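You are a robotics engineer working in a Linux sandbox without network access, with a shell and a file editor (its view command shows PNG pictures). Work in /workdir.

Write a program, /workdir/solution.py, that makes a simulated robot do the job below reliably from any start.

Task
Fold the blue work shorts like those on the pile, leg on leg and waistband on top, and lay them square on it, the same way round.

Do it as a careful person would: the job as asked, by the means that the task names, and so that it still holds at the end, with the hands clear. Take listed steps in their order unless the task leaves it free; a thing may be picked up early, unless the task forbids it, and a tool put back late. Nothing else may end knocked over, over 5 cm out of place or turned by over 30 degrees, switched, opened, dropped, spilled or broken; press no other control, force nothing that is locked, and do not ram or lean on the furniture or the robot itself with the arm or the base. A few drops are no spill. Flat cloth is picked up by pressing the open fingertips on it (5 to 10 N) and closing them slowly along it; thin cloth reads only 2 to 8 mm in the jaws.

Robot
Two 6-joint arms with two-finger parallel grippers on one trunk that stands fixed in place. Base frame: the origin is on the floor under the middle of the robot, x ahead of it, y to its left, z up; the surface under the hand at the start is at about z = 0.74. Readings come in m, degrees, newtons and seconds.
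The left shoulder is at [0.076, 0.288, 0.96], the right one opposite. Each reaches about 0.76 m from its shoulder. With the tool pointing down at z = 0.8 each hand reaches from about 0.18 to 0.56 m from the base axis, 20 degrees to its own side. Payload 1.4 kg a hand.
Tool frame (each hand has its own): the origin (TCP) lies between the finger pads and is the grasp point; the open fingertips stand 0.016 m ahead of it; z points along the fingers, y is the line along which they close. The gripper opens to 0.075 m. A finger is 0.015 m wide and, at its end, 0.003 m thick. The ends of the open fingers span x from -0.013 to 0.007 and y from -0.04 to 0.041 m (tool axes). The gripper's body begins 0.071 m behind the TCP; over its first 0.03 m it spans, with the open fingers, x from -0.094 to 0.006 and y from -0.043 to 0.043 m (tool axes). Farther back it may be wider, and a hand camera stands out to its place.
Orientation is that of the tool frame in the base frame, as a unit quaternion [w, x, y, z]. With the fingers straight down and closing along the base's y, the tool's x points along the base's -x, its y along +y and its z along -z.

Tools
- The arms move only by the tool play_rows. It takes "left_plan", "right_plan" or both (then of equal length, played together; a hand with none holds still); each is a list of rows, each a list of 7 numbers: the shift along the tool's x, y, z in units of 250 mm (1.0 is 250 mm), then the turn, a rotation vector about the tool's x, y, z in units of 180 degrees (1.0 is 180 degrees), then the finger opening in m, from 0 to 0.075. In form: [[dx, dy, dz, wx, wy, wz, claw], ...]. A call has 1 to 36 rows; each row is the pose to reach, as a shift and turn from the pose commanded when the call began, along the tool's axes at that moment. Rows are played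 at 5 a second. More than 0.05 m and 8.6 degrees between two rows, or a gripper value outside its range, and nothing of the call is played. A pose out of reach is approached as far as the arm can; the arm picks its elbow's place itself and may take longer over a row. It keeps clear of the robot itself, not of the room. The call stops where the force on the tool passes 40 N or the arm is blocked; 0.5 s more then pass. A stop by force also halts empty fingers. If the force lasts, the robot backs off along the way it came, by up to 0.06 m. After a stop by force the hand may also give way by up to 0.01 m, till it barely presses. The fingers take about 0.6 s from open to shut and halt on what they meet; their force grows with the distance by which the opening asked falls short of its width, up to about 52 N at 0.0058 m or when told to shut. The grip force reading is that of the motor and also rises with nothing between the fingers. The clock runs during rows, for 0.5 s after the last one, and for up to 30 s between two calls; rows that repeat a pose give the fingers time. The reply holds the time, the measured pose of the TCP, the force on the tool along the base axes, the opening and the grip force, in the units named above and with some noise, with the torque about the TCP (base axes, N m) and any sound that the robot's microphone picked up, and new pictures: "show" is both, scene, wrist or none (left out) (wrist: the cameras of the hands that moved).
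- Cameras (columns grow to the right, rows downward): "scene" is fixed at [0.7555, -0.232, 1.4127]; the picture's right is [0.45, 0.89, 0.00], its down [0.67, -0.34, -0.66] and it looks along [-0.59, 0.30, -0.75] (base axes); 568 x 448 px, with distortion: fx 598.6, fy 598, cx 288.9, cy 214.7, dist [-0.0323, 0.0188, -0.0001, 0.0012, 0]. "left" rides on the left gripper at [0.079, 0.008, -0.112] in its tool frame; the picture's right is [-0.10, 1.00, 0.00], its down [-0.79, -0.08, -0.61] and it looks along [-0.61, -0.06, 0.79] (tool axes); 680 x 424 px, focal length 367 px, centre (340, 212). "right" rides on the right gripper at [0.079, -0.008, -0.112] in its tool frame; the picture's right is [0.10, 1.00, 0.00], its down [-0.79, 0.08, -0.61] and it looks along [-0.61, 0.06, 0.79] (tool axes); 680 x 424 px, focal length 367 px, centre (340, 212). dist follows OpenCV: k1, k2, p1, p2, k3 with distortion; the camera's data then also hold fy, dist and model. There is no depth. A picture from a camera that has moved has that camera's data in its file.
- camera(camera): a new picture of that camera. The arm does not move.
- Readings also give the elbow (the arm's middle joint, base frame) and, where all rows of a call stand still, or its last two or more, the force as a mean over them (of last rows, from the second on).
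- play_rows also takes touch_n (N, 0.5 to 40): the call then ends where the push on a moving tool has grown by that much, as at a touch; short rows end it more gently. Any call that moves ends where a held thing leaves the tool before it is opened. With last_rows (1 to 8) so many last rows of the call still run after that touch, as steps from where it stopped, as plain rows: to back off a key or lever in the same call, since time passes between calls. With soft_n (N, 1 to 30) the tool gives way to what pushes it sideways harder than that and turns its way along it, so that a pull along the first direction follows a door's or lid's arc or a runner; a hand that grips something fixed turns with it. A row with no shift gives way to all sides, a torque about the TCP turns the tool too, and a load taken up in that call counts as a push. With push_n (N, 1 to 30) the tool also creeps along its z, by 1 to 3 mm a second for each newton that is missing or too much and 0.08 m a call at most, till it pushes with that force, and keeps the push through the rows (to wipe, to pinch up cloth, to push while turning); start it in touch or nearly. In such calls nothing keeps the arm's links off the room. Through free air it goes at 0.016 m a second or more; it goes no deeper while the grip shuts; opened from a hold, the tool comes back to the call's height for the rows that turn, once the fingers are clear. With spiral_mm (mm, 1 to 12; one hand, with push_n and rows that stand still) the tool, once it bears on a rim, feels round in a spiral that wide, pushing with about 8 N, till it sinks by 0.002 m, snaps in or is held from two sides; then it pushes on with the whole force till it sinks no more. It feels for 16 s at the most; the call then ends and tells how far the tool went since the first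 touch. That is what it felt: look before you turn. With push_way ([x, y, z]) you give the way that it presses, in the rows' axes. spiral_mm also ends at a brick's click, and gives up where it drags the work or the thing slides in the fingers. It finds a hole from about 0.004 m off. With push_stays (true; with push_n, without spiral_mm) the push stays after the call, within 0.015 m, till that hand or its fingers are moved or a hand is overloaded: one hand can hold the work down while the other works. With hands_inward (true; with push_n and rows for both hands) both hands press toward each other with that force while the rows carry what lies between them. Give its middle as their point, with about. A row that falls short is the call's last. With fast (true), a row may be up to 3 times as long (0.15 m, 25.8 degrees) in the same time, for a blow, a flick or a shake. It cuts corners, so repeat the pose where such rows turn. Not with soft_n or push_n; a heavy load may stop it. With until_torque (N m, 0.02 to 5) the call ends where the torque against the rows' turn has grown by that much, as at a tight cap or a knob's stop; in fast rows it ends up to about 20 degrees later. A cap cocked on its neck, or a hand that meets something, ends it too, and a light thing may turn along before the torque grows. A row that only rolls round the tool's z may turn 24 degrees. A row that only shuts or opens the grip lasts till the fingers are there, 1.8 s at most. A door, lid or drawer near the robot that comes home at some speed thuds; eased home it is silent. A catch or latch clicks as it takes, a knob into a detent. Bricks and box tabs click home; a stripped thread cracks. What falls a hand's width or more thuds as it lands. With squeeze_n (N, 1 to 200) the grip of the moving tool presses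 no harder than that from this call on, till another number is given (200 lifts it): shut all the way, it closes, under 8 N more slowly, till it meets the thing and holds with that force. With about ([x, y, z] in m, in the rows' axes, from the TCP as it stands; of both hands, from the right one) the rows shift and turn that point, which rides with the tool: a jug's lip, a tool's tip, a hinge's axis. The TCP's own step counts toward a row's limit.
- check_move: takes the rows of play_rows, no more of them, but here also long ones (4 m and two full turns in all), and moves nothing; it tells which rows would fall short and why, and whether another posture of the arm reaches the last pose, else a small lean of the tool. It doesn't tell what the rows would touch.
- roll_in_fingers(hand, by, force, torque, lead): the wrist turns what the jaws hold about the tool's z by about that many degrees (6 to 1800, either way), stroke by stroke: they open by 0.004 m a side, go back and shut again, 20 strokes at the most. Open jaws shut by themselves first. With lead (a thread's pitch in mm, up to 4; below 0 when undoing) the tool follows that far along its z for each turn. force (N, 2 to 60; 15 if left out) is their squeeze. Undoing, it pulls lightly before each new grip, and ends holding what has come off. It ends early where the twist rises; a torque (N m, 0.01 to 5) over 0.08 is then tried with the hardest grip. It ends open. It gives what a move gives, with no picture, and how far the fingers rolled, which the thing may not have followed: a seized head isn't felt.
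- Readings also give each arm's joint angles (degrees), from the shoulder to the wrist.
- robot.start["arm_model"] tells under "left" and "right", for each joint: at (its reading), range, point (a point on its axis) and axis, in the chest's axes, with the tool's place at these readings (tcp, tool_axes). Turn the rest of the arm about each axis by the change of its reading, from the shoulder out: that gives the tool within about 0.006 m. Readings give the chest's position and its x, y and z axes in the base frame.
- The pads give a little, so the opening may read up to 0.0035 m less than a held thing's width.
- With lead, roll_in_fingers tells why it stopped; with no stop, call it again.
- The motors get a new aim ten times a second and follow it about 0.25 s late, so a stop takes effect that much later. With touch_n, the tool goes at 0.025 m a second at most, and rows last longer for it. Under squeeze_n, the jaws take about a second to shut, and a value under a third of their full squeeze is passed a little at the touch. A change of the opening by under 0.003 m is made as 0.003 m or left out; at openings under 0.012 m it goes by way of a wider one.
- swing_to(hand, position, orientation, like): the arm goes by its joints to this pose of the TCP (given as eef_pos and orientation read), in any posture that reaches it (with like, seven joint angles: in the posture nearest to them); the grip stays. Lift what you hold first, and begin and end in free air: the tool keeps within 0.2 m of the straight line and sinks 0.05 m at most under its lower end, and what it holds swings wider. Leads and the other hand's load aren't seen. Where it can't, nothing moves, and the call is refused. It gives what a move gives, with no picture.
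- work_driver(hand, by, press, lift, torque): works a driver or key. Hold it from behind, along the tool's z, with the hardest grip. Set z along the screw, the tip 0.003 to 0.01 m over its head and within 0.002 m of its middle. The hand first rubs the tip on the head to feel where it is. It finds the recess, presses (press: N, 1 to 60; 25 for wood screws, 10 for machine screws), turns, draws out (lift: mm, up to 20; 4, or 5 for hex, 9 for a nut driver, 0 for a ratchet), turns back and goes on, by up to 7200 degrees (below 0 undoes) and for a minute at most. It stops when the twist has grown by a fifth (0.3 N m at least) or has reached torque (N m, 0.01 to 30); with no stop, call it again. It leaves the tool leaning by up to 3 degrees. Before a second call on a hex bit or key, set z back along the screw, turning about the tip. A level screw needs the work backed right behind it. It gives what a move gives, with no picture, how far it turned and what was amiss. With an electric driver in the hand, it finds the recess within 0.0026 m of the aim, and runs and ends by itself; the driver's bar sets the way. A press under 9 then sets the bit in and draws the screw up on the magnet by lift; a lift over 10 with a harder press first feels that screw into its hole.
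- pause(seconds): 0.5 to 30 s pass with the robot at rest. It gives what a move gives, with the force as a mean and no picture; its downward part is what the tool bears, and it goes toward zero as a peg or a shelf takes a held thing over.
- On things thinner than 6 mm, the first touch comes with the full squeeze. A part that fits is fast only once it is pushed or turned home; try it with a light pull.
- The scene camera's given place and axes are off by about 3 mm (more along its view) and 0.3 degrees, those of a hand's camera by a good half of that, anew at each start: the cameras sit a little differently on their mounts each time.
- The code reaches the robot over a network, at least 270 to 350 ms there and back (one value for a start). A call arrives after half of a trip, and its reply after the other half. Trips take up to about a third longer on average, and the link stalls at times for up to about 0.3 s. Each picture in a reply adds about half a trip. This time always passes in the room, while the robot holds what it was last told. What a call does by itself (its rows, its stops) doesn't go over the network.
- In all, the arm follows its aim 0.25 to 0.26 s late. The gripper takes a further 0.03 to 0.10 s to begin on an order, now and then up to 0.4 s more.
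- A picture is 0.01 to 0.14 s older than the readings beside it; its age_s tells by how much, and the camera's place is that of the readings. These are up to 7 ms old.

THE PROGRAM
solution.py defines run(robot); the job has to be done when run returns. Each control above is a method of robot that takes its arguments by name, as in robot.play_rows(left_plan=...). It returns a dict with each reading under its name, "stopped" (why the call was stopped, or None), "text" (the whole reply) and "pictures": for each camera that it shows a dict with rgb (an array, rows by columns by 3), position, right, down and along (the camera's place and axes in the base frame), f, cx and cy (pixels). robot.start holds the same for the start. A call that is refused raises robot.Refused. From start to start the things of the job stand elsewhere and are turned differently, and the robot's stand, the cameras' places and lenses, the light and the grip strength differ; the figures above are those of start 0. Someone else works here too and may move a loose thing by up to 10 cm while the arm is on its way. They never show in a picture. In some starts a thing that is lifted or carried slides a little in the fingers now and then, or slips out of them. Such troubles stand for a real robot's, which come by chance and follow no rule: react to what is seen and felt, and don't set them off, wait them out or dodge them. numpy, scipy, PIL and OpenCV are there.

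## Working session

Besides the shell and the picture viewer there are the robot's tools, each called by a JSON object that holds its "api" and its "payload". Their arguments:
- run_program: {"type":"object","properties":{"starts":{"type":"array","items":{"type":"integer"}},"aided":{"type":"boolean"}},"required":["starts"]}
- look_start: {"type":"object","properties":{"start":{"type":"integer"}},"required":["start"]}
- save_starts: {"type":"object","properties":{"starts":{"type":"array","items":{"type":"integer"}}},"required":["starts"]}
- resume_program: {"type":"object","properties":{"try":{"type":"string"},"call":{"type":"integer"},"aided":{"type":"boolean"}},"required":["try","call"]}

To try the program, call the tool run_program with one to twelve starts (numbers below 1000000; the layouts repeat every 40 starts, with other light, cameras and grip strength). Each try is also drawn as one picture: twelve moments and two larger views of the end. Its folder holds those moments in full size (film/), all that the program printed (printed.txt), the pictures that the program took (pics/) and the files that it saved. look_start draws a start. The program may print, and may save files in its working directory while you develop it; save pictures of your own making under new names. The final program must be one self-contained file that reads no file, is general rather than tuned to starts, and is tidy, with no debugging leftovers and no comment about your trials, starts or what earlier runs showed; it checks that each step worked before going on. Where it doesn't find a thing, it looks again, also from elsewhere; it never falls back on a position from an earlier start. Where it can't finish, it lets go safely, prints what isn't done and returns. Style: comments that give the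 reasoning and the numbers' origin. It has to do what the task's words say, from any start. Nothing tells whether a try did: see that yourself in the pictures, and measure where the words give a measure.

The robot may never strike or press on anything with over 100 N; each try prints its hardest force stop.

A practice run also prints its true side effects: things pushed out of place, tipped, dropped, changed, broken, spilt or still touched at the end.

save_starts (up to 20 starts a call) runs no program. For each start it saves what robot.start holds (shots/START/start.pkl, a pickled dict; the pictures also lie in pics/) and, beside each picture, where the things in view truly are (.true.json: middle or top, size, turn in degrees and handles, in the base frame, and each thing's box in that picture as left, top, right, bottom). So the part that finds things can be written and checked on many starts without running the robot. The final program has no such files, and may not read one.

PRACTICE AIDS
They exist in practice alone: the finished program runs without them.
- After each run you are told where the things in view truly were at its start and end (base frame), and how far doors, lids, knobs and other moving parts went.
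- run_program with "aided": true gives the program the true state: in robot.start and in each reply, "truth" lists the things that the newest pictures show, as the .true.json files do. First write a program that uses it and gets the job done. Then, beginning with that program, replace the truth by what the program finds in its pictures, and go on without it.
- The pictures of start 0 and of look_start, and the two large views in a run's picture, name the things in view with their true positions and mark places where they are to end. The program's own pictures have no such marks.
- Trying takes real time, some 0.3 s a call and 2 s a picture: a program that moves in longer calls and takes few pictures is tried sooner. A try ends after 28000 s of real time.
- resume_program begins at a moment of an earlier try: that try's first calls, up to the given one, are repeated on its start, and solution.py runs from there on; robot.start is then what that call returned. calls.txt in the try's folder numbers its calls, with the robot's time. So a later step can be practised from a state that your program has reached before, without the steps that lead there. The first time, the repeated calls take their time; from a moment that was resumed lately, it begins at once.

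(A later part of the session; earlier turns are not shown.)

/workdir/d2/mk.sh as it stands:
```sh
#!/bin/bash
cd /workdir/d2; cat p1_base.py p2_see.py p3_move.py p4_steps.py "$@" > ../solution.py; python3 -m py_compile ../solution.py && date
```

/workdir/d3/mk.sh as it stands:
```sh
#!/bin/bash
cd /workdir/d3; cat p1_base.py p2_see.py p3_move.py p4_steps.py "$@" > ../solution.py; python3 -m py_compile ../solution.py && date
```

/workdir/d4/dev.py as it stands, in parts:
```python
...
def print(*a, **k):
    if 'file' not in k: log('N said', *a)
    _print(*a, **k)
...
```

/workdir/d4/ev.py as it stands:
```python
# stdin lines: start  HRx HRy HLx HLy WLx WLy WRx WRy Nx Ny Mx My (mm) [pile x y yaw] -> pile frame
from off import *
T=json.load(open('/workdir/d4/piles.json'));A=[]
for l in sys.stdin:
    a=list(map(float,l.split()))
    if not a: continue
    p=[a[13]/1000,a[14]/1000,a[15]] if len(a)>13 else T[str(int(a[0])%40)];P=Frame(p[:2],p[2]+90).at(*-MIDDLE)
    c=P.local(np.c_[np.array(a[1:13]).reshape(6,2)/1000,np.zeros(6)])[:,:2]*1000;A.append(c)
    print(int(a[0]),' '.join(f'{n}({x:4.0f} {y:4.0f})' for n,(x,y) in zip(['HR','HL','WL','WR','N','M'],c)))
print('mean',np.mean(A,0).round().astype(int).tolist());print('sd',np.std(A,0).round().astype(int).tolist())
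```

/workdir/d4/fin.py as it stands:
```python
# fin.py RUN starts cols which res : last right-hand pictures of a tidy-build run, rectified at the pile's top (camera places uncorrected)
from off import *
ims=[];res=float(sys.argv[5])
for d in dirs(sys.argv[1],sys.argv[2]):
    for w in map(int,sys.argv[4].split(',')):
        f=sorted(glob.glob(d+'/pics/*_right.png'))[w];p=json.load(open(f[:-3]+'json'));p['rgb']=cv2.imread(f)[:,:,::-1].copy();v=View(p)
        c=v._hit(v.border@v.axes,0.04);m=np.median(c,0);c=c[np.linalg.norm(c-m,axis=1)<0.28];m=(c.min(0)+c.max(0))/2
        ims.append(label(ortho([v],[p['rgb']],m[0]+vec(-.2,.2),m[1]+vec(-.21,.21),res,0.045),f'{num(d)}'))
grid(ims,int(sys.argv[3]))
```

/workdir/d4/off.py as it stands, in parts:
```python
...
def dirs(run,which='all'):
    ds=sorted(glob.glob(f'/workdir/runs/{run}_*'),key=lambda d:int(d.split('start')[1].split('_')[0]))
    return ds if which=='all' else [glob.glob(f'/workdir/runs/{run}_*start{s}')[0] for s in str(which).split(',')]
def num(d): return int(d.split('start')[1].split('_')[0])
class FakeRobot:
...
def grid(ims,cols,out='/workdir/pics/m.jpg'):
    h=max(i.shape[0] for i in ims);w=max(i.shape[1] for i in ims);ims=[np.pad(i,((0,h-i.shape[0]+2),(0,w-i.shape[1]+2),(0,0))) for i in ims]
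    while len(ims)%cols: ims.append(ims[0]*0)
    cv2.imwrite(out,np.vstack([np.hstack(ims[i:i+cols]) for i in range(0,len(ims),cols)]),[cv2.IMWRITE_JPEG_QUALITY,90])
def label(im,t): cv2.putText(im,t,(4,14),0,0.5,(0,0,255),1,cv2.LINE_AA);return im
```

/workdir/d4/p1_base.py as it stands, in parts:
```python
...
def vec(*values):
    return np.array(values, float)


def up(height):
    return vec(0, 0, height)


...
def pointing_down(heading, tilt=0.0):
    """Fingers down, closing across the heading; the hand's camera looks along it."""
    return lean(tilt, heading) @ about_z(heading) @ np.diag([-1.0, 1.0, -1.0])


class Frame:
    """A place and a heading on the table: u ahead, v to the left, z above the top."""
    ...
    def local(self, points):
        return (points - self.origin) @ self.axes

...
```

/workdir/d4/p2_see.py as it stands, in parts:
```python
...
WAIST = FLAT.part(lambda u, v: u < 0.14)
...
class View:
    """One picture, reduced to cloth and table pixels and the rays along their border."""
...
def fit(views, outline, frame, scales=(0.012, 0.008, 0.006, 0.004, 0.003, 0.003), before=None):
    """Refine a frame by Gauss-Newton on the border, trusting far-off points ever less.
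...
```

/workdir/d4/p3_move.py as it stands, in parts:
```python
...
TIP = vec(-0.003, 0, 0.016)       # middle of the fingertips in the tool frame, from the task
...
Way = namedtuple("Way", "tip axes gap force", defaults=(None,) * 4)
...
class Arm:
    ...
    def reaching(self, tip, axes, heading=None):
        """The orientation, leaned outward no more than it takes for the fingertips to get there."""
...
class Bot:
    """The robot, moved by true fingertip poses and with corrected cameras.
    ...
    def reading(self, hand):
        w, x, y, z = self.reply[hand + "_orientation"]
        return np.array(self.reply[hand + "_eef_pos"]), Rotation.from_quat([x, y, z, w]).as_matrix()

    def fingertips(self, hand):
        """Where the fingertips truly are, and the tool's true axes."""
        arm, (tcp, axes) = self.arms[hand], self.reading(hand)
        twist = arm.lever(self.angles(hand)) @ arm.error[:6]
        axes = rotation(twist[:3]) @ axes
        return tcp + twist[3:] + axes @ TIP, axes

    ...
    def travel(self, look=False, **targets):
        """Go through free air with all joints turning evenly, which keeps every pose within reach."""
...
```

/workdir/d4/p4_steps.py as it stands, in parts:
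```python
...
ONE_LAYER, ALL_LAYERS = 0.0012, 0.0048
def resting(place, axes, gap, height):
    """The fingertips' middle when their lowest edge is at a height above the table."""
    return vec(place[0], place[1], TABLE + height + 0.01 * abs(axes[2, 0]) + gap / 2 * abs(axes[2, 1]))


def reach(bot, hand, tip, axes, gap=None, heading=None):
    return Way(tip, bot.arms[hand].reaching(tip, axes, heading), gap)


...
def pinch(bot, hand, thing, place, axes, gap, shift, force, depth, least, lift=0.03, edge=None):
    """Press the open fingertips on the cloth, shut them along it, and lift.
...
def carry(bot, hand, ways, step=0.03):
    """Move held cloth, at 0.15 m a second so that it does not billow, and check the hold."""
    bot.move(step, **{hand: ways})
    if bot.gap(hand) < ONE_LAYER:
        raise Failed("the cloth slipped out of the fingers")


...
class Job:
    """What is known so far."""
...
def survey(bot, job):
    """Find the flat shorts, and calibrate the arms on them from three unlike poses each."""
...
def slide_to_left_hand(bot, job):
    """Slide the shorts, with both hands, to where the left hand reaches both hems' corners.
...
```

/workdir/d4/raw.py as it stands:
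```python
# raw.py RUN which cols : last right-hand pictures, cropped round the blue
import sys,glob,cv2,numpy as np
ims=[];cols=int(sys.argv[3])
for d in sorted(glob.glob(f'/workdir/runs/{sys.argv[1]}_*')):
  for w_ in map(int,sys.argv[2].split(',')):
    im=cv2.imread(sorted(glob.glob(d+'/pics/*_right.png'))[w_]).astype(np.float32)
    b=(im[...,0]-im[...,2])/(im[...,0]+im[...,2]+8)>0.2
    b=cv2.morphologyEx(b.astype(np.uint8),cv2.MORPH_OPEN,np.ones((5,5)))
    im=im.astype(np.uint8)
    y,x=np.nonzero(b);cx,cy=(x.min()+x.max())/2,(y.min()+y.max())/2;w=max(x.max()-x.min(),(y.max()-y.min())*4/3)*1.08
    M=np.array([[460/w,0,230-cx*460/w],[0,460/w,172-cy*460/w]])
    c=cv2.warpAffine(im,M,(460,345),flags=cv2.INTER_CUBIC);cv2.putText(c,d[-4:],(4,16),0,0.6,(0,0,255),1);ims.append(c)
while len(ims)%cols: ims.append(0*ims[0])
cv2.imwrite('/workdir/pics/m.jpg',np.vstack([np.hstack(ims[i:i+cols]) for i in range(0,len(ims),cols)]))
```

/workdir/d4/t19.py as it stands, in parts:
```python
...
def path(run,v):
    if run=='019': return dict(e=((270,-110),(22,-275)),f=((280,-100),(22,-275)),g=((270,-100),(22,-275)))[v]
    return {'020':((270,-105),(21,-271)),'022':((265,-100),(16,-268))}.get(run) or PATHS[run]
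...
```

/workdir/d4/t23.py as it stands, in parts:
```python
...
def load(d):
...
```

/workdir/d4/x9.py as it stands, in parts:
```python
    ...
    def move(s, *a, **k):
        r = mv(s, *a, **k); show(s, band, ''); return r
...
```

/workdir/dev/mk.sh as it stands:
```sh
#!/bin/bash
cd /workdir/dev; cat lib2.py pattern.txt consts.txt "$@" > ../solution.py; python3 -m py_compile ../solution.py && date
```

View /workdir/pics/m.jpg

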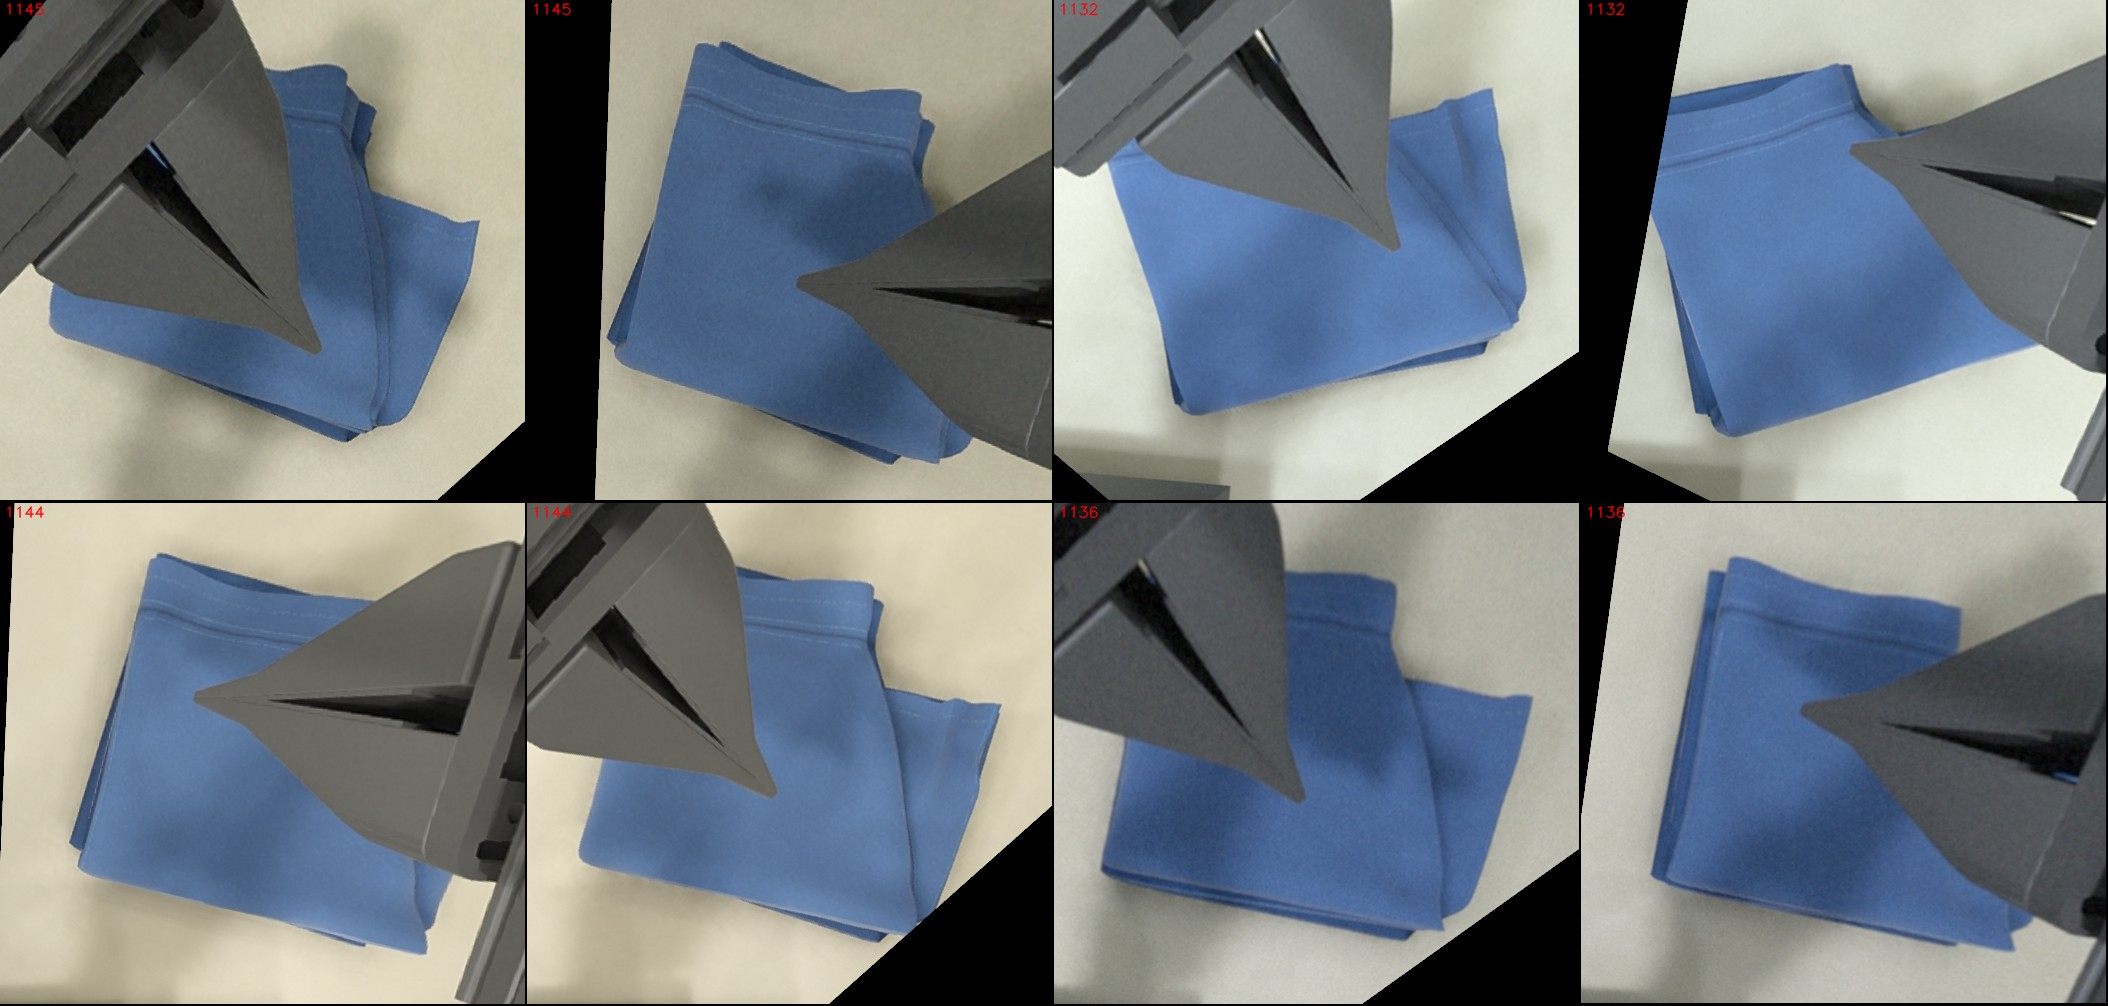

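{"api": "run_program", "payload": {"starts": [1137,1138,1143,1146,1148,1149,1150,1151,1152,1153,1154,1155]}}

```text
start 1137: the program ran to its end; ended at 222 s after 67 calls; force stops 0; side effects: none; picture: runs/059_start1137/film.png
truly, at the start (base frame, m): blue work shorts middle [0.426, 0.0, 0.743], its own corners (two of the hem, then the upper outer ends) [[0.685, -0.3, 0.746], [0.641, 0.333, 0.746], [0.171, 0.181, 0.747], [0.199, -0.211, 0.751]], the middle of its top edge [0.185, -0.017, 0.742], 100% lying open; folded blue shorts middle [0.381, -0.518, 0.764], turned -84.0 degrees; folded blue shorts middle [0.363, -0.518, 0.748], turned -86.0 degrees
truly, at the end (base frame, m): blue work shorts middle [0.362, -0.499, 0.782], its own corners (two of the hem, then the upper outer ends) [[0.474, -0.657, 0.773], [0.467, -0.642, 0.797], [0.514, -0.51, 0.779], [0.506, -0.532, 0.79]], the middle of its top edge [0.477, -0.35, 0.797], 30% lying open; folded blue shorts middle [0.381, -0.518, 0.764], turned -84.0 degrees; folded blue shorts middle [0.363, -0.518, 0.748], turned -86.0 degrees
The shorts are folded and lie square on the pile.

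start 1138: the program ran to its end; ended at 221 s after 67 calls; force stops 0; side effects: none; picture: runs/059_start1138/film.png
truly, at the start (base frame, m): blue work shorts middle [0.442, 0.065, 0.743], its own corners (two of the hem, then the upper outer ends) [[0.714, -0.223, 0.747], [0.642, 0.407, 0.747], [0.179, 0.234, 0.747], [0.225, -0.156, 0.751]], the middle of its top edge [0.202, 0.037, 0.742], 100% lying open; folded blue shorts middle [0.405, -0.541, 0.764], turned -76.0 degrees
truly, at the end (base frame, m): blue work shorts middle [0.385, -0.528, 0.782], its own corners (two of the hem, then the upper outer ends) [[0.507, -0.676, 0.773], [0.503, -0.666, 0.797], [0.541, -0.541, 0.774], [0.535, -0.547, 0.796]], the middle of its top edge [0.492, -0.366, 0.793], 30% lying open; folded blue shorts middle [0.405, -0.541, 0.764], turned -76.0 degrees; folded blue shorts middle [0.387, -0.538, 0.748], turned -79.0 degrees
The shorts are folded and lie square on the pile.

start 1143: the program ran to its end; ended at 213 s after 67 calls; force stops 0; side effects: none; picture: runs/059_start1143/film.png
truly, at the start (base frame, m): blue work shorts middle [0.426, 0.0, 0.743], its own corners (two of the hem, then the upper outer ends) [[0.685, -0.3, 0.746], [0.641, 0.333, 0.746], [0.171, 0.181, 0.747], [0.199, -0.211, 0.751]], the middle of its top edge [0.185, -0.017, 0.742], 100% lying open
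truly, at the end (base frame, m): blue work shorts middle [0.391, -0.515, 0.782], its own corners (two of the hem, then the upper outer ends) [[0.48, -0.683, 0.77], [0.473, -0.68, 0.79], [0.536, -0.558, 0.776], [0.528, -0.566, 0.808]], the middle of its top edge [0.528, -0.382, 0.794], 29% lying open; folded blue shorts middle [0.407, -0.531, 0.764], turned -90.0 degrees; folded blue shorts middle [0.387, -0.532, 0.748], turned -93.0 degrees
The shorts are folded and lie square on the pile.

start 1146: the program ran to its end; ended at 210 s after 67 calls; force stops 0; side effects: none; picture: runs/059_start1146/film.png
truly, at the start (base frame, m): blue work shorts middle [0.426, 0.0, 0.743], its own corners (two of the hem, then the upper outer ends) [[0.685, -0.3, 0.746], [0.641, 0.333, 0.746], [0.171, 0.181, 0.747], [0.199, -0.211, 0.751]], the middle of its top edge [0.185, -0.017, 0.742], 100% lying open; folded blue shorts middle [0.401, -0.494, 0.764], turned -97.0 degrees; folded blue shorts middle [0.383, -0.486, 0.748], turned -99.0 degrees
truly, at the end (base frame, m): blue work shorts middle [0.39, -0.482, 0.782], its own corners (two of the hem, then the upper outer ends) [[0.438, -0.664, 0.772], [0.437, -0.661, 0.787], [0.531, -0.548, 0.776], [0.527, -0.556, 0.802]], the middle of its top edge [0.557, -0.375, 0.795], 30% lying open; folded blue shorts middle [0.401, -0.494, 0.764], turned -97.0 degrees; folded blue shorts middle [0.383, -0.486, 0.748], turned -99.0 degrees
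The shorts are folded and lie square on the pile.

start 1148: the program ran to its end; ended at 210 s after 67 calls; force stops 0; side effects: none; picture: runs/059_start1148/film.png
truly, at the start (base frame, m): blue work shorts middle [0.476, -0.05, 0.743], its own corners (two of the hem, then the upper outer ends) [[0.735, -0.35, 0.746], [0.691, 0.283, 0.746], [0.221, 0.131, 0.747], [0.249, -0.261, 0.751]], the middle of its top edge [0.235, -0.067, 0.742], 100% lying open; folded blue shorts middle [0.436, -0.575, 0.764], turned -91.0 degrees; folded blue shorts middle [0.416, -0.574, 0.748], turned -94.0 degrees
truly, at the end (base frame, m): blue work shorts middle [0.416, -0.553, 0.782], its own corners (two of the hem, then the upper outer ends) [[0.499, -0.727, 0.776], [0.49, -0.72, 0.795], [0.567, -0.586, 0.774], [0.552, -0.612, 0.793]], the middle of its top edge [0.553, -0.429, 0.797], 30% lying open; folded blue shorts middle [0.436, -0.575, 0.764], turned -91.0 degrees; folded blue shorts middle [0.416, -0.574, 0.748], turned -94.0 degrees
The shorts are folded and lie square on the pile.

start 1149: the program ran to its end; ended at 224 s after 67 calls; force stops 0; side effects: none; picture: runs/059_start1149/film.png
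truly, at the start (base frame, m): blue work shorts middle [0.476, -0.05, 0.743], its own corners (two of the hem, then the upper outer ends) [[0.735, -0.35, 0.746], [0.691, 0.283, 0.746], [0.221, 0.131, 0.747], [0.249, -0.261, 0.751]], the middle of its top edge [0.235, -0.067, 0.742], 100% lying open; folded blue shorts middle [0.417, -0.55, 0.764], turned -81.0 degrees; folded blue shorts middle [0.4, -0.549, 0.748], turned -84.0 degrees
truly, at the end (base frame, m): blue work shorts middle [0.396, -0.527, 0.782], its own corners (two of the hem, then the upper outer ends) [[0.51, -0.684, 0.774], [0.501, -0.671, 0.798], [0.548, -0.534, 0.777], [0.543, -0.561, 0.792]], the middle of its top edge [0.511, -0.38, 0.796], 30% lying open; folded blue shorts middle [0.4, -0.549, 0.748], turned -84.0 degrees
The shorts are folded and lie square on the pile.

start 1150: the program ran to its end; ended at 214 s after 67 calls; force stops 0; side effects: none; picture: runs/059_start1150/film.png
truly, at the start (base frame, m): blue work shorts middle [0.426, 0.0, 0.743], its own corners (two of the hem, then the upper outer ends) [[0.685, -0.3, 0.746], [0.641, 0.333, 0.746], [0.171, 0.181, 0.747], [0.199, -0.211, 0.751]], the middle of its top edge [0.185, -0.017, 0.742], 100% lying open; folded blue shorts middle [0.401, -0.491, 0.764], turned -96.0 degrees; folded blue shorts middle [0.382, -0.483, 0.748], turned -98.0 degrees
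truly, at the end (base frame, m): blue work shorts middle [0.384, -0.468, 0.782], its own corners (two of the hem, then the upper outer ends) [[0.456, -0.648, 0.774], [0.45, -0.634, 0.798], [0.534, -0.508, 0.778], [0.518, -0.533, 0.786]], the middle of its top edge [0.529, -0.349, 0.798], 30% lying open; folded blue shorts middle [0.401, -0.491, 0.764], turned -96.0 degrees; folded blue shorts middle [0.382, -0.483, 0.748], turned -98.0 degrees
The shorts are folded and lie square on the pile.

start 1151: the program ran to its end; ended at 208 s after 67 calls; force stops 0; side effects: none; picture: runs/059_start1151/film.png
truly, at the start (base frame, m): blue work shorts middle [0.426, -0.05, 0.743], its own corners (two of the hem, then the upper outer ends) [[0.685, -0.35, 0.746], [0.641, 0.283, 0.746], [0.171, 0.131, 0.747], [0.199, -0.261, 0.751]], the middle of its top edge [0.185, -0.067, 0.742], 100% lying open; folded blue shorts middle [0.366, -0.589, 0.764], turned -93.0 degrees; folded blue shorts middle [0.345, -0.587, 0.748], turned -95.0 degrees
truly, at the end (base frame, m): blue work shorts middle [0.351, -0.572, 0.782], its own corners (two of the hem, then the upper outer ends) [[0.427, -0.75, 0.773], [0.425, -0.741, 0.793], [0.495, -0.618, 0.777], [0.489, -0.628, 0.804]], the middle of its top edge [0.497, -0.445, 0.795], 30% lying open; folded blue shorts middle [0.365, -0.59, 0.764], turned -93.0 degrees; folded blue shorts middle [0.345, -0.587, 0.748], turned -95.0 degrees
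The shorts are folded and lie square on the pile.

start 1152: the program ran to its end; ended at 219 s after 69 calls; force stops 0; side effects: none; picture: runs/059_start1152/film.png
truly, at the start (base frame, m): blue work shorts middle [0.426, 0.1, 0.743], its own corners (two of the hem, then the upper outer ends) [[0.685, -0.2, 0.746], [0.641, 0.433, 0.746], [0.171, 0.281, 0.747], [0.199, -0.111, 0.751]], the middle of its top edge [0.185, 0.083, 0.742], 100% lying open; folded blue shorts middle [0.403, -0.397, 0.764], turned -91.0 degrees; folded blue shorts middle [0.383, -0.397, 0.748], turned -94.0 degrees
truly, at the end (base frame, m): blue work shorts middle [0.379, -0.381, 0.782], its own corners (two of the hem, then the upper outer ends) [[0.456, -0.551, 0.774], [0.452, -0.559, 0.788], [0.531, -0.43, 0.774], [0.524, -0.418, 0.797]], the middle of its top edge [0.517, -0.239, 0.784], 30% lying open; folded blue shorts middle [0.403, -0.397, 0.764], turned -91.0 degrees; folded blue shorts middle [0.383, -0.397, 0.748], turned -94.0 degrees
The shorts are folded and lie square on the pile.

start 1153: the program ran to its end; ended at 221 s after 69 calls; force stops 0; side effects: none; picture: runs/059_start1153/film.png
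truly, at the start (base frame, m): blue work shorts middle [0.426, 0.0, 0.743], its own corners (two of the hem, then the upper outer ends) [[0.685, -0.3, 0.746], [0.641, 0.333, 0.746], [0.171, 0.181, 0.747], [0.199, -0.211, 0.751]], the middle of its top edge [0.185, -0.017, 0.742], 100% lying open
truly, at the end (base frame, m): blue work shorts middle [0.319, -0.454, 0.781], its own corners (two of the hem, then the upper outer ends) [[0.413, -0.618, 0.773], [0.414, -0.613, 0.794], [0.466, -0.497, 0.774], [0.458, -0.496, 0.806]], the middle of its top edge [0.454, -0.316, 0.79], 30% lying open; folded blue shorts middle [0.336, -0.47, 0.764], turned -88.0 degrees; folded blue shorts middle [0.317, -0.472, 0.748], turned -91.0 degrees
The shorts are folded and lie square on the pile.

start 1154: the program ran to its end; ended at 210 s after 68 calls; force stops 0; side effects: none; picture: runs/059_start1154/film.png
truly, at the start (base frame, m): blue work shorts middle [0.426, 0.05, 0.743], its own corners (two of the hem, then the upper outer ends) [[0.685, -0.25, 0.746], [0.641, 0.383, 0.746], [0.171, 0.231, 0.747], [0.199, -0.161, 0.751]], the middle of its top edge [0.185, 0.033, 0.742], 100% lying open; folded blue shorts middle [0.425, -0.456, 0.764], turned -86.0 degrees; folded blue shorts middle [0.406, -0.457, 0.748], turned -88.0 degrees
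truly, at the end (base frame, m): blue work shorts middle [0.404, -0.451, 0.781], its own corners (two of the hem, then the upper outer ends) [[0.5, -0.615, 0.772], [0.496, -0.601, 0.797], [0.554, -0.488, 0.774], [0.547, -0.5, 0.789]], the middle of its top edge [0.54, -0.313, 0.796], 30% lying open; folded blue shorts middle [0.425, -0.456, 0.764], turned -86.0 degrees; folded blue shorts middle [0.406, -0.457, 0.748], turned -88.0 degrees
The shorts are folded and lie square on the pile.

start 1155: the program ran to its end; ended at 229 s after 69 calls; force stops 0; side effects: none; picture: runs/059_start1155/film.png
truly, at the start (base frame, m): blue work shorts middle [0.476, -0.1, 0.743], its own corners (two of the hem, then the upper outer ends) [[0.735, -0.4, 0.746], [0.691, 0.233, 0.746], [0.221, 0.081, 0.747], [0.249, -0.311, 0.751]], the middle of its top edge [0.235, -0.117, 0.742], 100% lying open; folded blue shorts middle [0.413, -0.632, 0.764], turned -81.0 degrees; folded blue shorts middle [0.396, -0.631, 0.748], turned -83.0 degrees
truly, at the end (base frame, m): blue work shorts middle [0.398, -0.617, 0.782], its own corners (two of the hem, then the upper outer ends) [[0.5, -0.776, 0.773], [0.495, -0.77, 0.796], [0.55, -0.644, 0.775], [0.543, -0.648, 0.8]], the middle of its top edge [0.522, -0.465, 0.793], 30% lying open; folded blue shorts middle [0.413, -0.632, 0.764], turned -81.0 degrees; folded blue shorts middle [0.396, -0.631, 0.748], turned -83.0 degrees
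The shorts are folded and lie square on the pile.
```

```bash
cd /workdir/d4; python3 ev.py <<'E'
1137 474 -657 467 -642 514 -510 506 -532 477 -350 362 -499 381 -518 -84
1138 507 -676 503 -666 541 -541 535 -547 492 -366 385 -528 405 -541 -76
1143 480 -683 473 -680 536 -558 528 -566 528 -382 391 -515 407 -531 -90
1146 438 -664 437 -661 531 -548 527 -556 557 -375 390 -482 401 -494 -97
1148 499 -727 490 -720 567 -586 552 -612 553 -429 416 -553 436 -575 -91
1149 510 -684 501 -671 548 -534 543 -561 511 -380 396 -527 417 -550 -81
1150 456 -648 450 -634 534 -508 518 -533 529 -349 384 -468 401 -491 -96
1151 427 -750 425 -741 495 -618 489 -628 497 -445 351 -572 365 -590 -93
1152 456 -551 452 -559 531 -430 524 -418 517 -239 379 -381 403 -397 -91
1153 413 -618 414 -613 466 -497 458 -496 454 -316 319 -454 336 -470 -88
1154 500 -615 496 -601 554 -488 547 -500 540 -313 404 -451 425 -456 -86
1155 500 -776 495 -770 550 -644 543 -648 522 -465 398 -617 413 -632 -81
E
python3 raw.py 059 -2,-1 6
```

```text
1137 HR( 209 -299) HL( 204 -283) WL( 264 -157) WR( 254 -178) N( 244    6) M( 114 -130)
1138 HR( 197 -307) HL( 196 -296) WL( 263 -184) WR( 256 -188) N( 258   -2) M( 115 -134)
1143 HR( 204 -303) HL( 197 -300) WL( 260 -178) WR( 252 -186) N( 252   -2) M( 115 -135)
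1146 HR( 188 -315) HL( 187 -312) WL( 267 -189) WR( 264 -197) N( 271  -14) M( 119 -140)
1148 HR( 197 -302) HL( 188 -295) WL( 262 -160) WR( 248 -186) N( 245   -3) M( 111 -129)
1149 HR( 202 -298) HL( 195 -284) WL( 263 -156) WR( 254 -182) N( 250    2) M( 114 -125)
1150 HR( 202 -301) HL( 195 -288) WL( 265 -154) WR( 252 -181) N( 243    4) M( 112 -130)
1151 HR( 201 -308) HL( 199 -299) WL( 262 -172) WR( 257 -182) N( 255    1) M( 116 -134)
1152 HR( 187 -304) HL( 183 -312) WL( 260 -182) WR( 252 -170) N( 242    9) M( 107 -135)
1153 HR( 203 -302) HL( 204 -297) WL( 260 -183) WR( 252 -181) N( 254   -1) M( 115 -134)
1154 HR( 195 -315) HL( 192 -301) WL( 257 -192) WR( 250 -203) N( 256  -16) M( 110 -145)
1155 HR( 194 -307) HL( 190 -300) WL( 264 -184) WR( 257 -187) N( 265   -3) M( 119 -134)
mean [[198, -305], [194, -297], [262, -174], [254, -185], [253, -2], [114, -134]]
sd [[6, 5], [6, 9], [3, 13], [4, 8], [8, 7], [3, 5]]
```

View /workdir/pics/m.jpg

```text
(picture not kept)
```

```bash
cd /workdir/d4; python3 fin.py 059 1148,1149,1150,1152 4 -2,-1 0.0008; cp /workdir/pics/m.jpg /workdir/pics/m1.jpg; ls /workdir/runs/059_start1148/pics | grep png | tr '\n' ' '; cat /workdir/runs/059_start1148/calls.txt | tr '\n' ';'
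```

```text
000_left.png 000_right.png 000_scene.png 001_left.png 001_right.png 002_left.png 002_right.png 004_left.png 004_right.png 005_left.png 005_right.png 009_left.png 009_right.png 012_left.png 020_left.png 020_right.png 023_left.png 032_left.png 032_right.png 044_left.png 044_right.png 047_left.png 054_right.png 058_left.png 058_right.png 062_left.png 062_right.png 067_right.png 068_right.png 073_right.png 074_right.png 075_right.png 090_right.png 091_right.png 1 2.1 s play_rows;2 5.6 s play_rows;3 8.8 s play_rows;4 11.4 s play_rows;5 17.9 s play_rows;6 20.7 s play_rows;7 23.5 s play_rows;8 25.4 s play_rows;9 28.0 s play_rows;10 30.6 s play_rows;11 32.5 s play_rows;12 36.6 s play_rows;13 38.8 s play_rows;14 42.3 s play_rows;15 45.2 s play_rows;16 46.7 s play_rows;17 49.5 s play_rows;18 53.0 s play_rows;19 55.0 s play_rows;20 60.7 s play_rows;21 63.2 s play_rows;22 67.3 s play_rows;23 70.7 s play_rows;24 74.7 s play_rows;25 76.5 s play_rows;26 80.5 s play_rows;27 83.6 s play_rows;28 86.2 s play_rows;29 90.0 s play_rows;30 92.7 s play_rows;31 94.9 s play_rows;32 97.2 s play_rows;33 100.2 s play_rows;34 102.9 s play_rows;35 105.3 s play_rows;36 108.0 s play_rows;37 109.2 s play_rows;38 113.4 s play_rows;39 115.5 s play_rows;40 117.8 s play_rows;41 120.6 s play_rows;42 125.6 s play_rows;43 128.1 s play_rows;44 131.4 s play_rows;45 134.9 s play_rows;46 138.2 s play_rows;47 141.6 s play_rows;48 147.1 s play_rows;49 151.8 s play_rows;50 157.9 s play_rows;51 160.2 s play_rows;52 165.7 s play_rows;53 168.7 s play_rows;54 171.4 s play_rows;55 174.6 s play_rows;56 176.4 s play_rows;57 177.9 s play_rows;58 180.1 s play_rows;59 182.5 s play_rows;60 184.3 s play_rows;61 185.4 s play_rows;62 187.8 s play_rows;63 190.5 s play_rows;64 193.9 s play_rows;65 197.4 s play_rows;66 202.9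 s play_rows;67 209.6 s play_rows;
```

View /workdir/pics/m1.jpg

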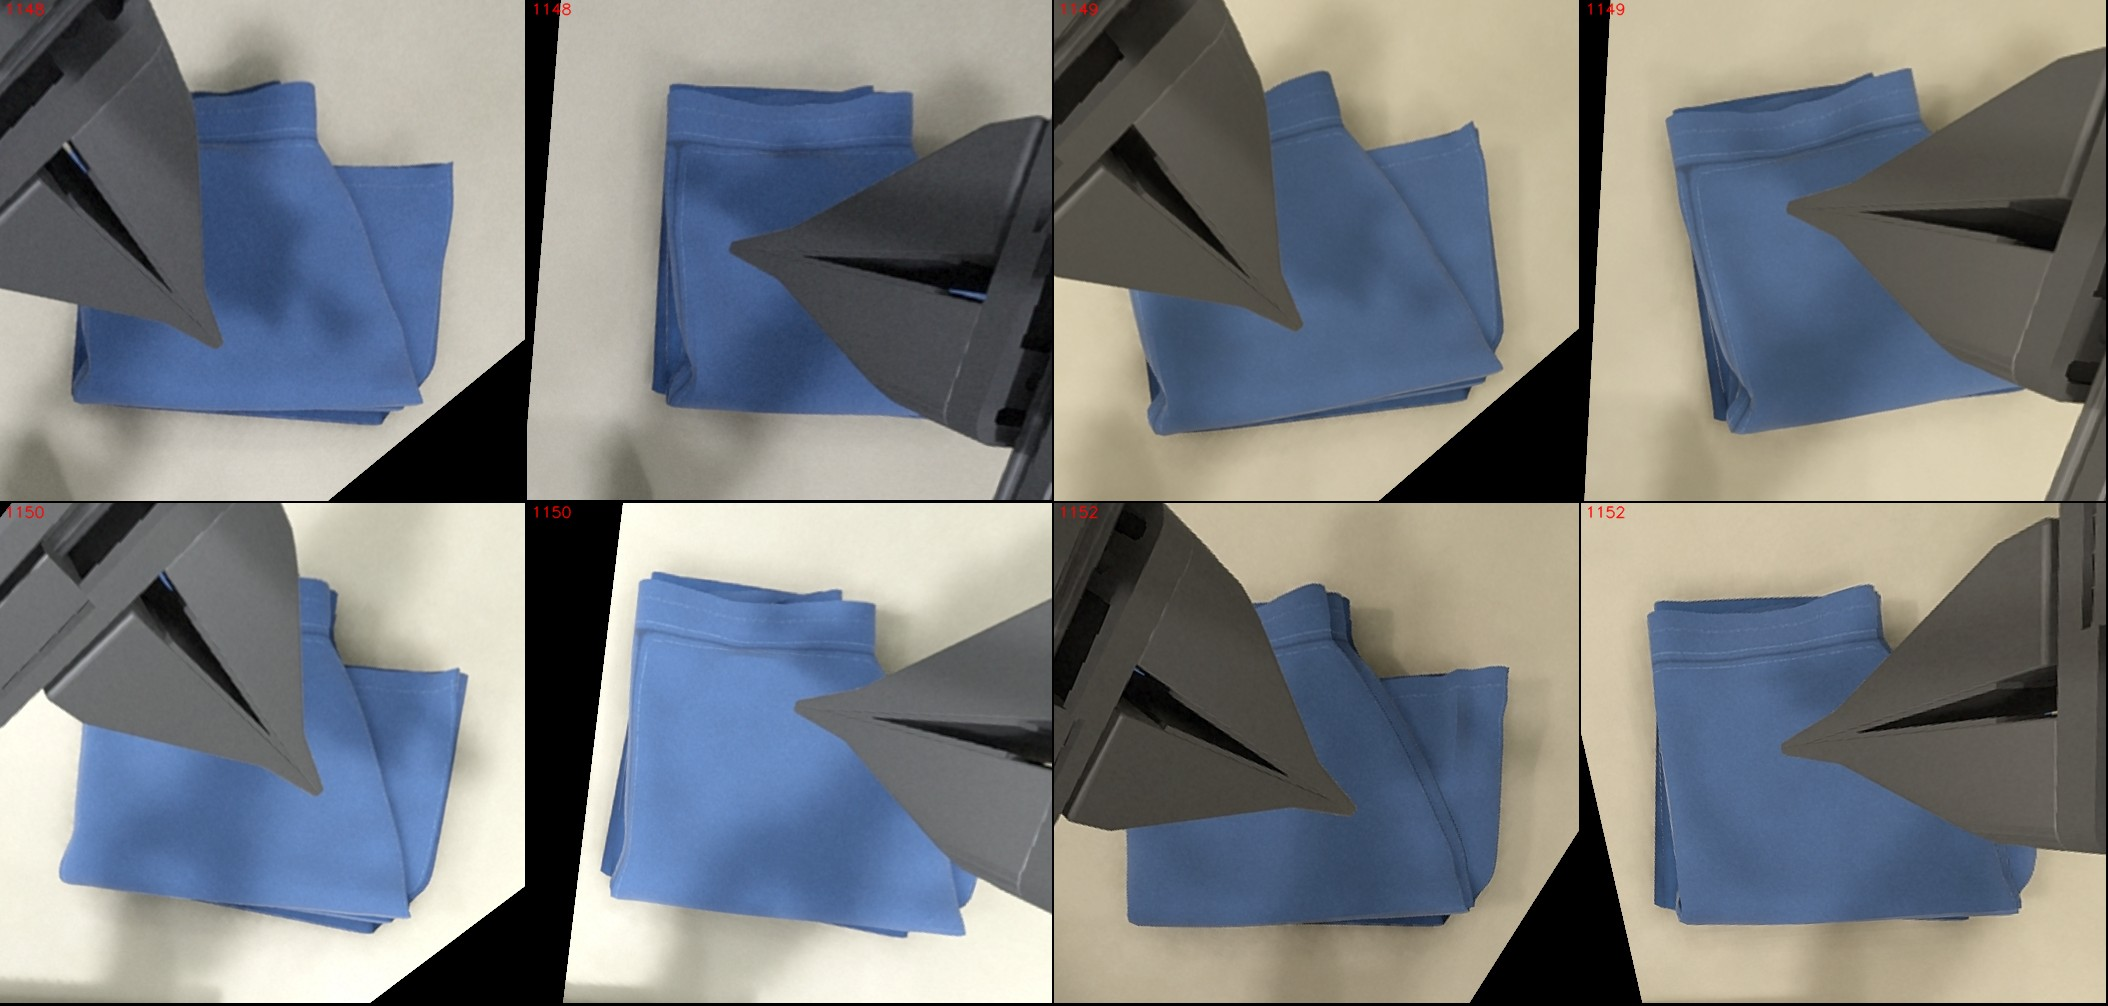

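```bash
cd /workdir/d4; cat > wz.py <<'E'
# wz.py RUN starts idx : raw hand pictures by order number, side by side
import sys,glob,cv2,numpy as np
ims=[]
for s in sys.argv[2].split(','):
    d=glob.glob(f'/workdir/runs/{sys.argv[1]}_*start{s}')[0]
    for t in sys.argv[3].split(','):
        h={'l':'left','r':'right'}[t[0]];f=sorted(glob.glob(d+f'/pics/*_{h}.png'))[int(t[1:])]
        im=cv2.imread(f);cv2.putText(im,s+' '+f[-13:-4],(4,16),0,0.6,(0,0,255),1);ims.append(im)
c=int(sys.argv[4])
while len(ims)%c: ims.append(0*ims[0])
cv2.imwrite('/workdir/pics/m.jpg',np.vstack([np.hstack(ims[i:i+c]) for i in range(0,len(ims),c)]))
E
python3 wz.py 059 1148,1149,1150,1152 l7,r6,r7,l11 4
```

```text
(no output)
```

View /workdir/pics/m.jpg

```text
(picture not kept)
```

```bash
cd /workdir/d4; cat > t60.py <<'E'
from off import *
mis={1132:-9,1133:-2,1134:10,1135:-1,1136:9,1139:20,1140:8,1141:4,1142:7,1144:2,1145:-12,1147:4,1137:21,1138:4,1143:8,1146:8,1148:26,1149:26,1150:27,1151:10,1152:-12,1153:-2,1154:11,1155:3}
R=[];ims=[]
for d in dirs('058')+dirs('059'):
    k=num(d);fs=sorted(glob.glob(d+'/pics/*_left.png'))
    names=[os.path.basename(f)[:3] for f in fs]
    f=fs[6];p=json.load(open(f[:-3]+'json'));p['rgb']=cv2.imread(f)[:,:,::-1].copy()
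    given=np.array(p['position'])
    # nominal pose in a frame at the origin
    w=Frame((0,0),0);axes=pointing_down(0,-20);tip=resting(w(0.022,0.177),axes,0.04,0.063);tcp=tip-axes@TIP
    b=Bot(FakeRobot(k));t0,a0=b.reading('left');p0=b.robot.start['pictures']['left']
    p['position']=tcp+axes@((p0['position']-t0)@a0)
    for n in ('right','down','along'): p[n]=axes@(np.array(p0[n])@a0)
    v=View(p);fr=fit([v],WAIST,w)
    loc=fr.local(w(0.022,0.177))[:2]*1000-(22,177)
    R.append((k,mis[k],*loc,fr.heading));print(k,names[6],mis[k],loc.round(1),round(fr.heading,1),len(v.border),given.round(3))
    im=cv2.resize(cv2.imread(f),None,fx=0.6,fy=0.6);ims.append((mis[k],label(im,f'{k} {mis[k]}')))
R=np.array(R);print(np.corrcoef(R[:,1:].T).round(2));print(R[:,1:].std(0))
grid([i for _,i in sorted(ims,key=lambda a:a[0])],6)
E
python3 t60.py; cat /workdir/runs/059_start1148/pics/012_left.json
```

```text
{"position": [0.1763, 0.3586, 0.9496], "right": [-0.0161, 0.9995, -0.0267], "down": [0.9397, 0.0242, 0.3412], "along": [0.3416, -0.0196, -0.9396], "f": 367.1, "cx": 340.0, "cy": 212.0, "age_s": 0.038}Traceback (most recent call last):
  File "/workdir/d4/t60.py", line 10, in <module>
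    w=Frame((0,0),0);axes=pointing_down(0,-20);tip=resting(w(0.022,0.177),axes,0.04,0.063);tcp=tip-axes@TIP
                                                   ^^^^^^^
NameError: name 'resting' is not defined
```

View /workdir/pics/m.jpg

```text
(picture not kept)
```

```bash
cd /workdir/d4; sed -i '1a exec(open("/workdir/solution.py").read())' t60.py; python3 t60.py; cat replay.py | head -60; cat mk.sh
```

```text
1132 012 -9 [ 9.3 -0.3] 0.3 154 [0.155 0.353 0.945]
1133 012 -2 [ 5.3 -0.7] -0.6 170 [0.171 0.358 0.949]
1134 012 10 [ 7.  -0.1] -0.3 172 [0.186 0.363 0.959]
1135 012 -1 [3.8 2.5] -1.1 164 [0.175 0.349 0.952]
1136 012 9 [7.7 4.5] -0.4 163 [0.178 0.354 0.961]
1139 012 20 [2.7 1.5] -0.6 174 [0.174 0.344 0.957]
1140 012 8 [6.9 0.1] -1.3 171 [0.17 0.36 0.95]
1141 012 4 [3.3 0.8] -0.9 153 [0.182 0.353 0.961]
1142 012 7 [ 4.5 -0.9] -0.0 87 [0.149 0.337 0.951]
1144 012 2 [9.4 0.2] -0.0 140 [0.158 0.34  0.951]
1145 012 -12 [5.6 0.6] -0.6 166 [0.176 0.358 0.951]
1147 012 4 [5.8 2.2] -1.1 174 [0.179 0.358 0.955]
1137 012 21 [10.1  5.4] -0.3 85 [0.16  0.354 0.953]
1138 012 4 [6.1 0.1] -0.1 124 [0.155 0.35  0.951]
1143 012 8 [1.8 1.3] -0.4 169 [0.175 0.352 0.955]
1146 012 8 [8.3 2.8] -1.1 166 [0.18  0.354 0.955]
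1148 012 26 [5.6 4.5] -1.2 168 [0.176 0.359 0.95 ]
1149 012 26 [3.5 2. ] -0.7 174 [0.178 0.353 0.954]
1150 012 27 [7.9 1.4] -0.5 155 [0.166 0.347 0.956]
1151 012 10 [2.4 1.4] -1.1 171 [0.17  0.355 0.95 ]
1152 012 -12 [5.8 0.9] -0.2 155 [0.174 0.36  0.958]
1153 012 -2 [3.1 1.7] -0.9 166 [0.179 0.356 0.955]
1154 012 11 [ 6.2 -0.7] -0.4 138 [0.162 0.353 0.953]
1155 012 3 [ 2.1 -0.7] -1.2 165 [0.186 0.358 0.959]
[[ 1.    0.01  0.45 -0.18]
 [ 0.01  1.    0.2   0.45]
 [ 0.45  0.2   1.   -0.25]
 [-0.18  0.45 -0.25  1.  ]]
[10.801  2.369  1.691  0.441]
# offline replay of an unaided try from its pictures; dumps the program's state
import sys,pickle,glob,json,inspect,numpy as np
from PIL import Image
np.set_printoptions(precision=4,suppress=True,linewidth=200)
d=sys.argv[1];k=int(d.split('start')[1]);stop=int(sys.argv[2])
G={};exec(open(d+'/solution.py').read(),G);st=pickle.load(open(f'/workdir/shots/{k}/start.pkl','rb'));Rot=G['Rotation'];H=G['HANDS']
files=sorted(glob.glob(d+'/pics/*.json'));groups={}
for f in files: groups.setdefault(int(f.split('/')[-1][:3]),[]).append(f)
order=sorted(groups)[1:]
def cam(p): return np.array(p['position']),Rot.from_matrix(np.array([p['right'],p['down'],p['along']]).T).as_matrix()
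class Stop(Exception): pass
class R:
    start=st
    class Refused(Exception): pass
    def __init__(s):
        s.arm={h:G['Arm'](st['arm_model'][h],np.array(st['chest position'])) for h in H};s.r=dict(st);s.q={h:s.arm[h].at.copy() for h in H};s.pose={};s.mount={};s.n=0;s.calls=[]
        for h in H:
            w,x,y,z=st[h+'_orientation'];s.pose[h]=p,Q=(np.array(st[h+'_eef_pos']),Rot.from_quat([x,y,z,w]).as_matrix());c,C=cam(st['pictures'][h]);s.mount[h]=(Q.T@(c-p),Q.T@C)
    def play_rows(s,show=None,**k):
        if s.n==stop:
            f=inspect.stack();s.locals={x.function:x.frame.f_locals for x in f};raise Stop
        s.n+=1;s.calls.append(k);r=s.r=dict(s.r);r['pictures']={};g=groups[order.pop(0)] if show else []
        for h in H:
            if h+'_plan' not in k: continue
            rows=np.array(k[h+'_plan']);p0,R0=s.pose[h]
            for row in rows:
                p=p0+R0@row[:3]*0.25;Q=R0@G['rotation'](row[3:6]*np.pi);s.q[h]=s.arm[h].inverse(p,Q,s.q[h])[0]
            s.pose[h]=(p,Q)
            for f in g:
                if h in f.split('/')[-1]:
                    pic=json.load(open(f));pic['rgb']=np.array(Image.open(f[:-4]+'png').convert('RGB'));r['pictures'][h]=pic;c,C=cam(pic);Q=C@s.mount[h][1].T;pr=c-Q@s.mount[h][0]
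                    print(s.n,f[-14:],((pr-p)*1000).round(1));p=pr
            q=s.arm[h].inverse(p,Q,s.q[h])[0]
            x,y,z,w=Rot.from_matrix(Q).as_quat();r[h+'_eef_pos']=p;r[h+'_orientation']=[w,x,y,z];r[h+'_finger_gap']=max(row[6],0.008 if row[6]==0 else 0);r[h+'_joint angles']=np.degrees(np.insert(q,2,0))
        return r
rob=R()
try: G['run'](rob)
except Stop: pass
L=rob.locals;bot=L['run']['bot'];job=L['run']['job'];fb=L['fold_band']
F=lambda f:(f.origin.tolist(),float(f.heading))
W=lambda w:[np.asarray(x).tolist() for x in w]
S=dict(model=st['arm_model'],chest=st['chest position'],error={h:bot.arms[h].error.tolist() for h in H},lens={h:bot.lens[h].tolist() for h in H},commanded={h:W(bot.commanded[h]) for h in H},goal={h:W(bot.goal[h]) for h in H},half=F(fb['half']),band=F(fb['band']))
print(S['half'],S['band'],fb['place'],fb['back'],fb['across'],fb['aside'],bot.goal['left'].tip)
open(f'state{k}_{stop}.txt','w').write(repr(json.loads(json.dumps(S,default=lambda x:np.asarray(x).tolist()))))
#!/bin/bash
cd /workdir/d4; cat p1_base.py p2_see.py p3_move.py p4_steps.py "$@" > ../solution.py; cd /tmp; python3 -c "import runpy;runpy.run_path('/workdir/solution.py')" && date
```

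```bash
cd /workdir/d4; cat > x10.py <<'E'


import pickle
np.set_printoptions(precision=1, suppress=True, linewidth=200)
LOG = []


def snap(bot, job, tag):
    r = bot.robot.camera(camera="scene")
    t = [t for t in r.get("truth", []) if "own_corners" in t]
    c = np.array(t[0]["own_corners"]) if t else np.zeros((4, 3))
    tip, axes = bot.fingertips("left")
    w = job.shorts
    LOG.append(dict(tag=tag, pic=r["pictures"]["scene"], corners=c, truth=t, tip=tip, axes=axes, goal=tuple(bot.goal["left"]),
                    frame=(w.origin, w.heading), gap=bot.gap("left"), error=bot.arms["left"].error,
                    read={k: v for k, v in bot.reply.items() if k not in ("pictures", "truth")}))
    print(tag, "WL", w.local(c[2]) * 1000, "WR", w.local(c[3]) * 1000, "tip", w.local(tip) * 1000, f"gap {1000 * bot.gap('left'):.1f}")


def fold_waist(bot, job):
    waist = job.shorts
    gap, axes = 0.04, pointing_down(waist.heading, -20)
    bot.travel(right=Way(vec(0.33, -0.25, 0.95), pointing_down(35)))
    snap(bot, job, "pre ")
    pinch(bot, "left", (WAIST, waist), waist(0.022, 0.177), axes, gap, -gap / 2 * waist.v, 8, 0.003, ONE_LAYER)
    snap(bot, job, "held")
    job.folds, radius = 1, 0.152
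    arc = [waist(0.022 - 0.015 * k, radius * np.cos(k * np.pi) - 0.018 * k, 0.014 + 0.7 * radius * np.sin(k * np.pi))
           for k in np.arange(1, 7) / 6]
    carry(bot, "left", [reach(bot, "left", tip, axes, heading=-90) for tip in arc])
    snap(bot, job, "land")
    tip, out = arc[-1], -waist.v
    axes = bot.arms["left"].reaching(tip + 0.05 * out + up(0.05), axes, -90)
    bot.move(0.025, left=[Way(tip + 0.012 * out, gap=0.03), Way(), Way(tip + 0.05 * out + up(0.004), axes),
                          Way(tip + 0.05 * out + up(0.07))])
    snap(bot, job, "free")


def run(robot):
    bot, job = Bot(robot), Job()
    survey(bot, job)
    slide_to_left_hand(bot, job)
    fold_waist(bot, job)
    pickle.dump(LOG, open("w.pkl", "wb"))
E
./mk.sh x10.py
```

```text
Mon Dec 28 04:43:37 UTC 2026
```

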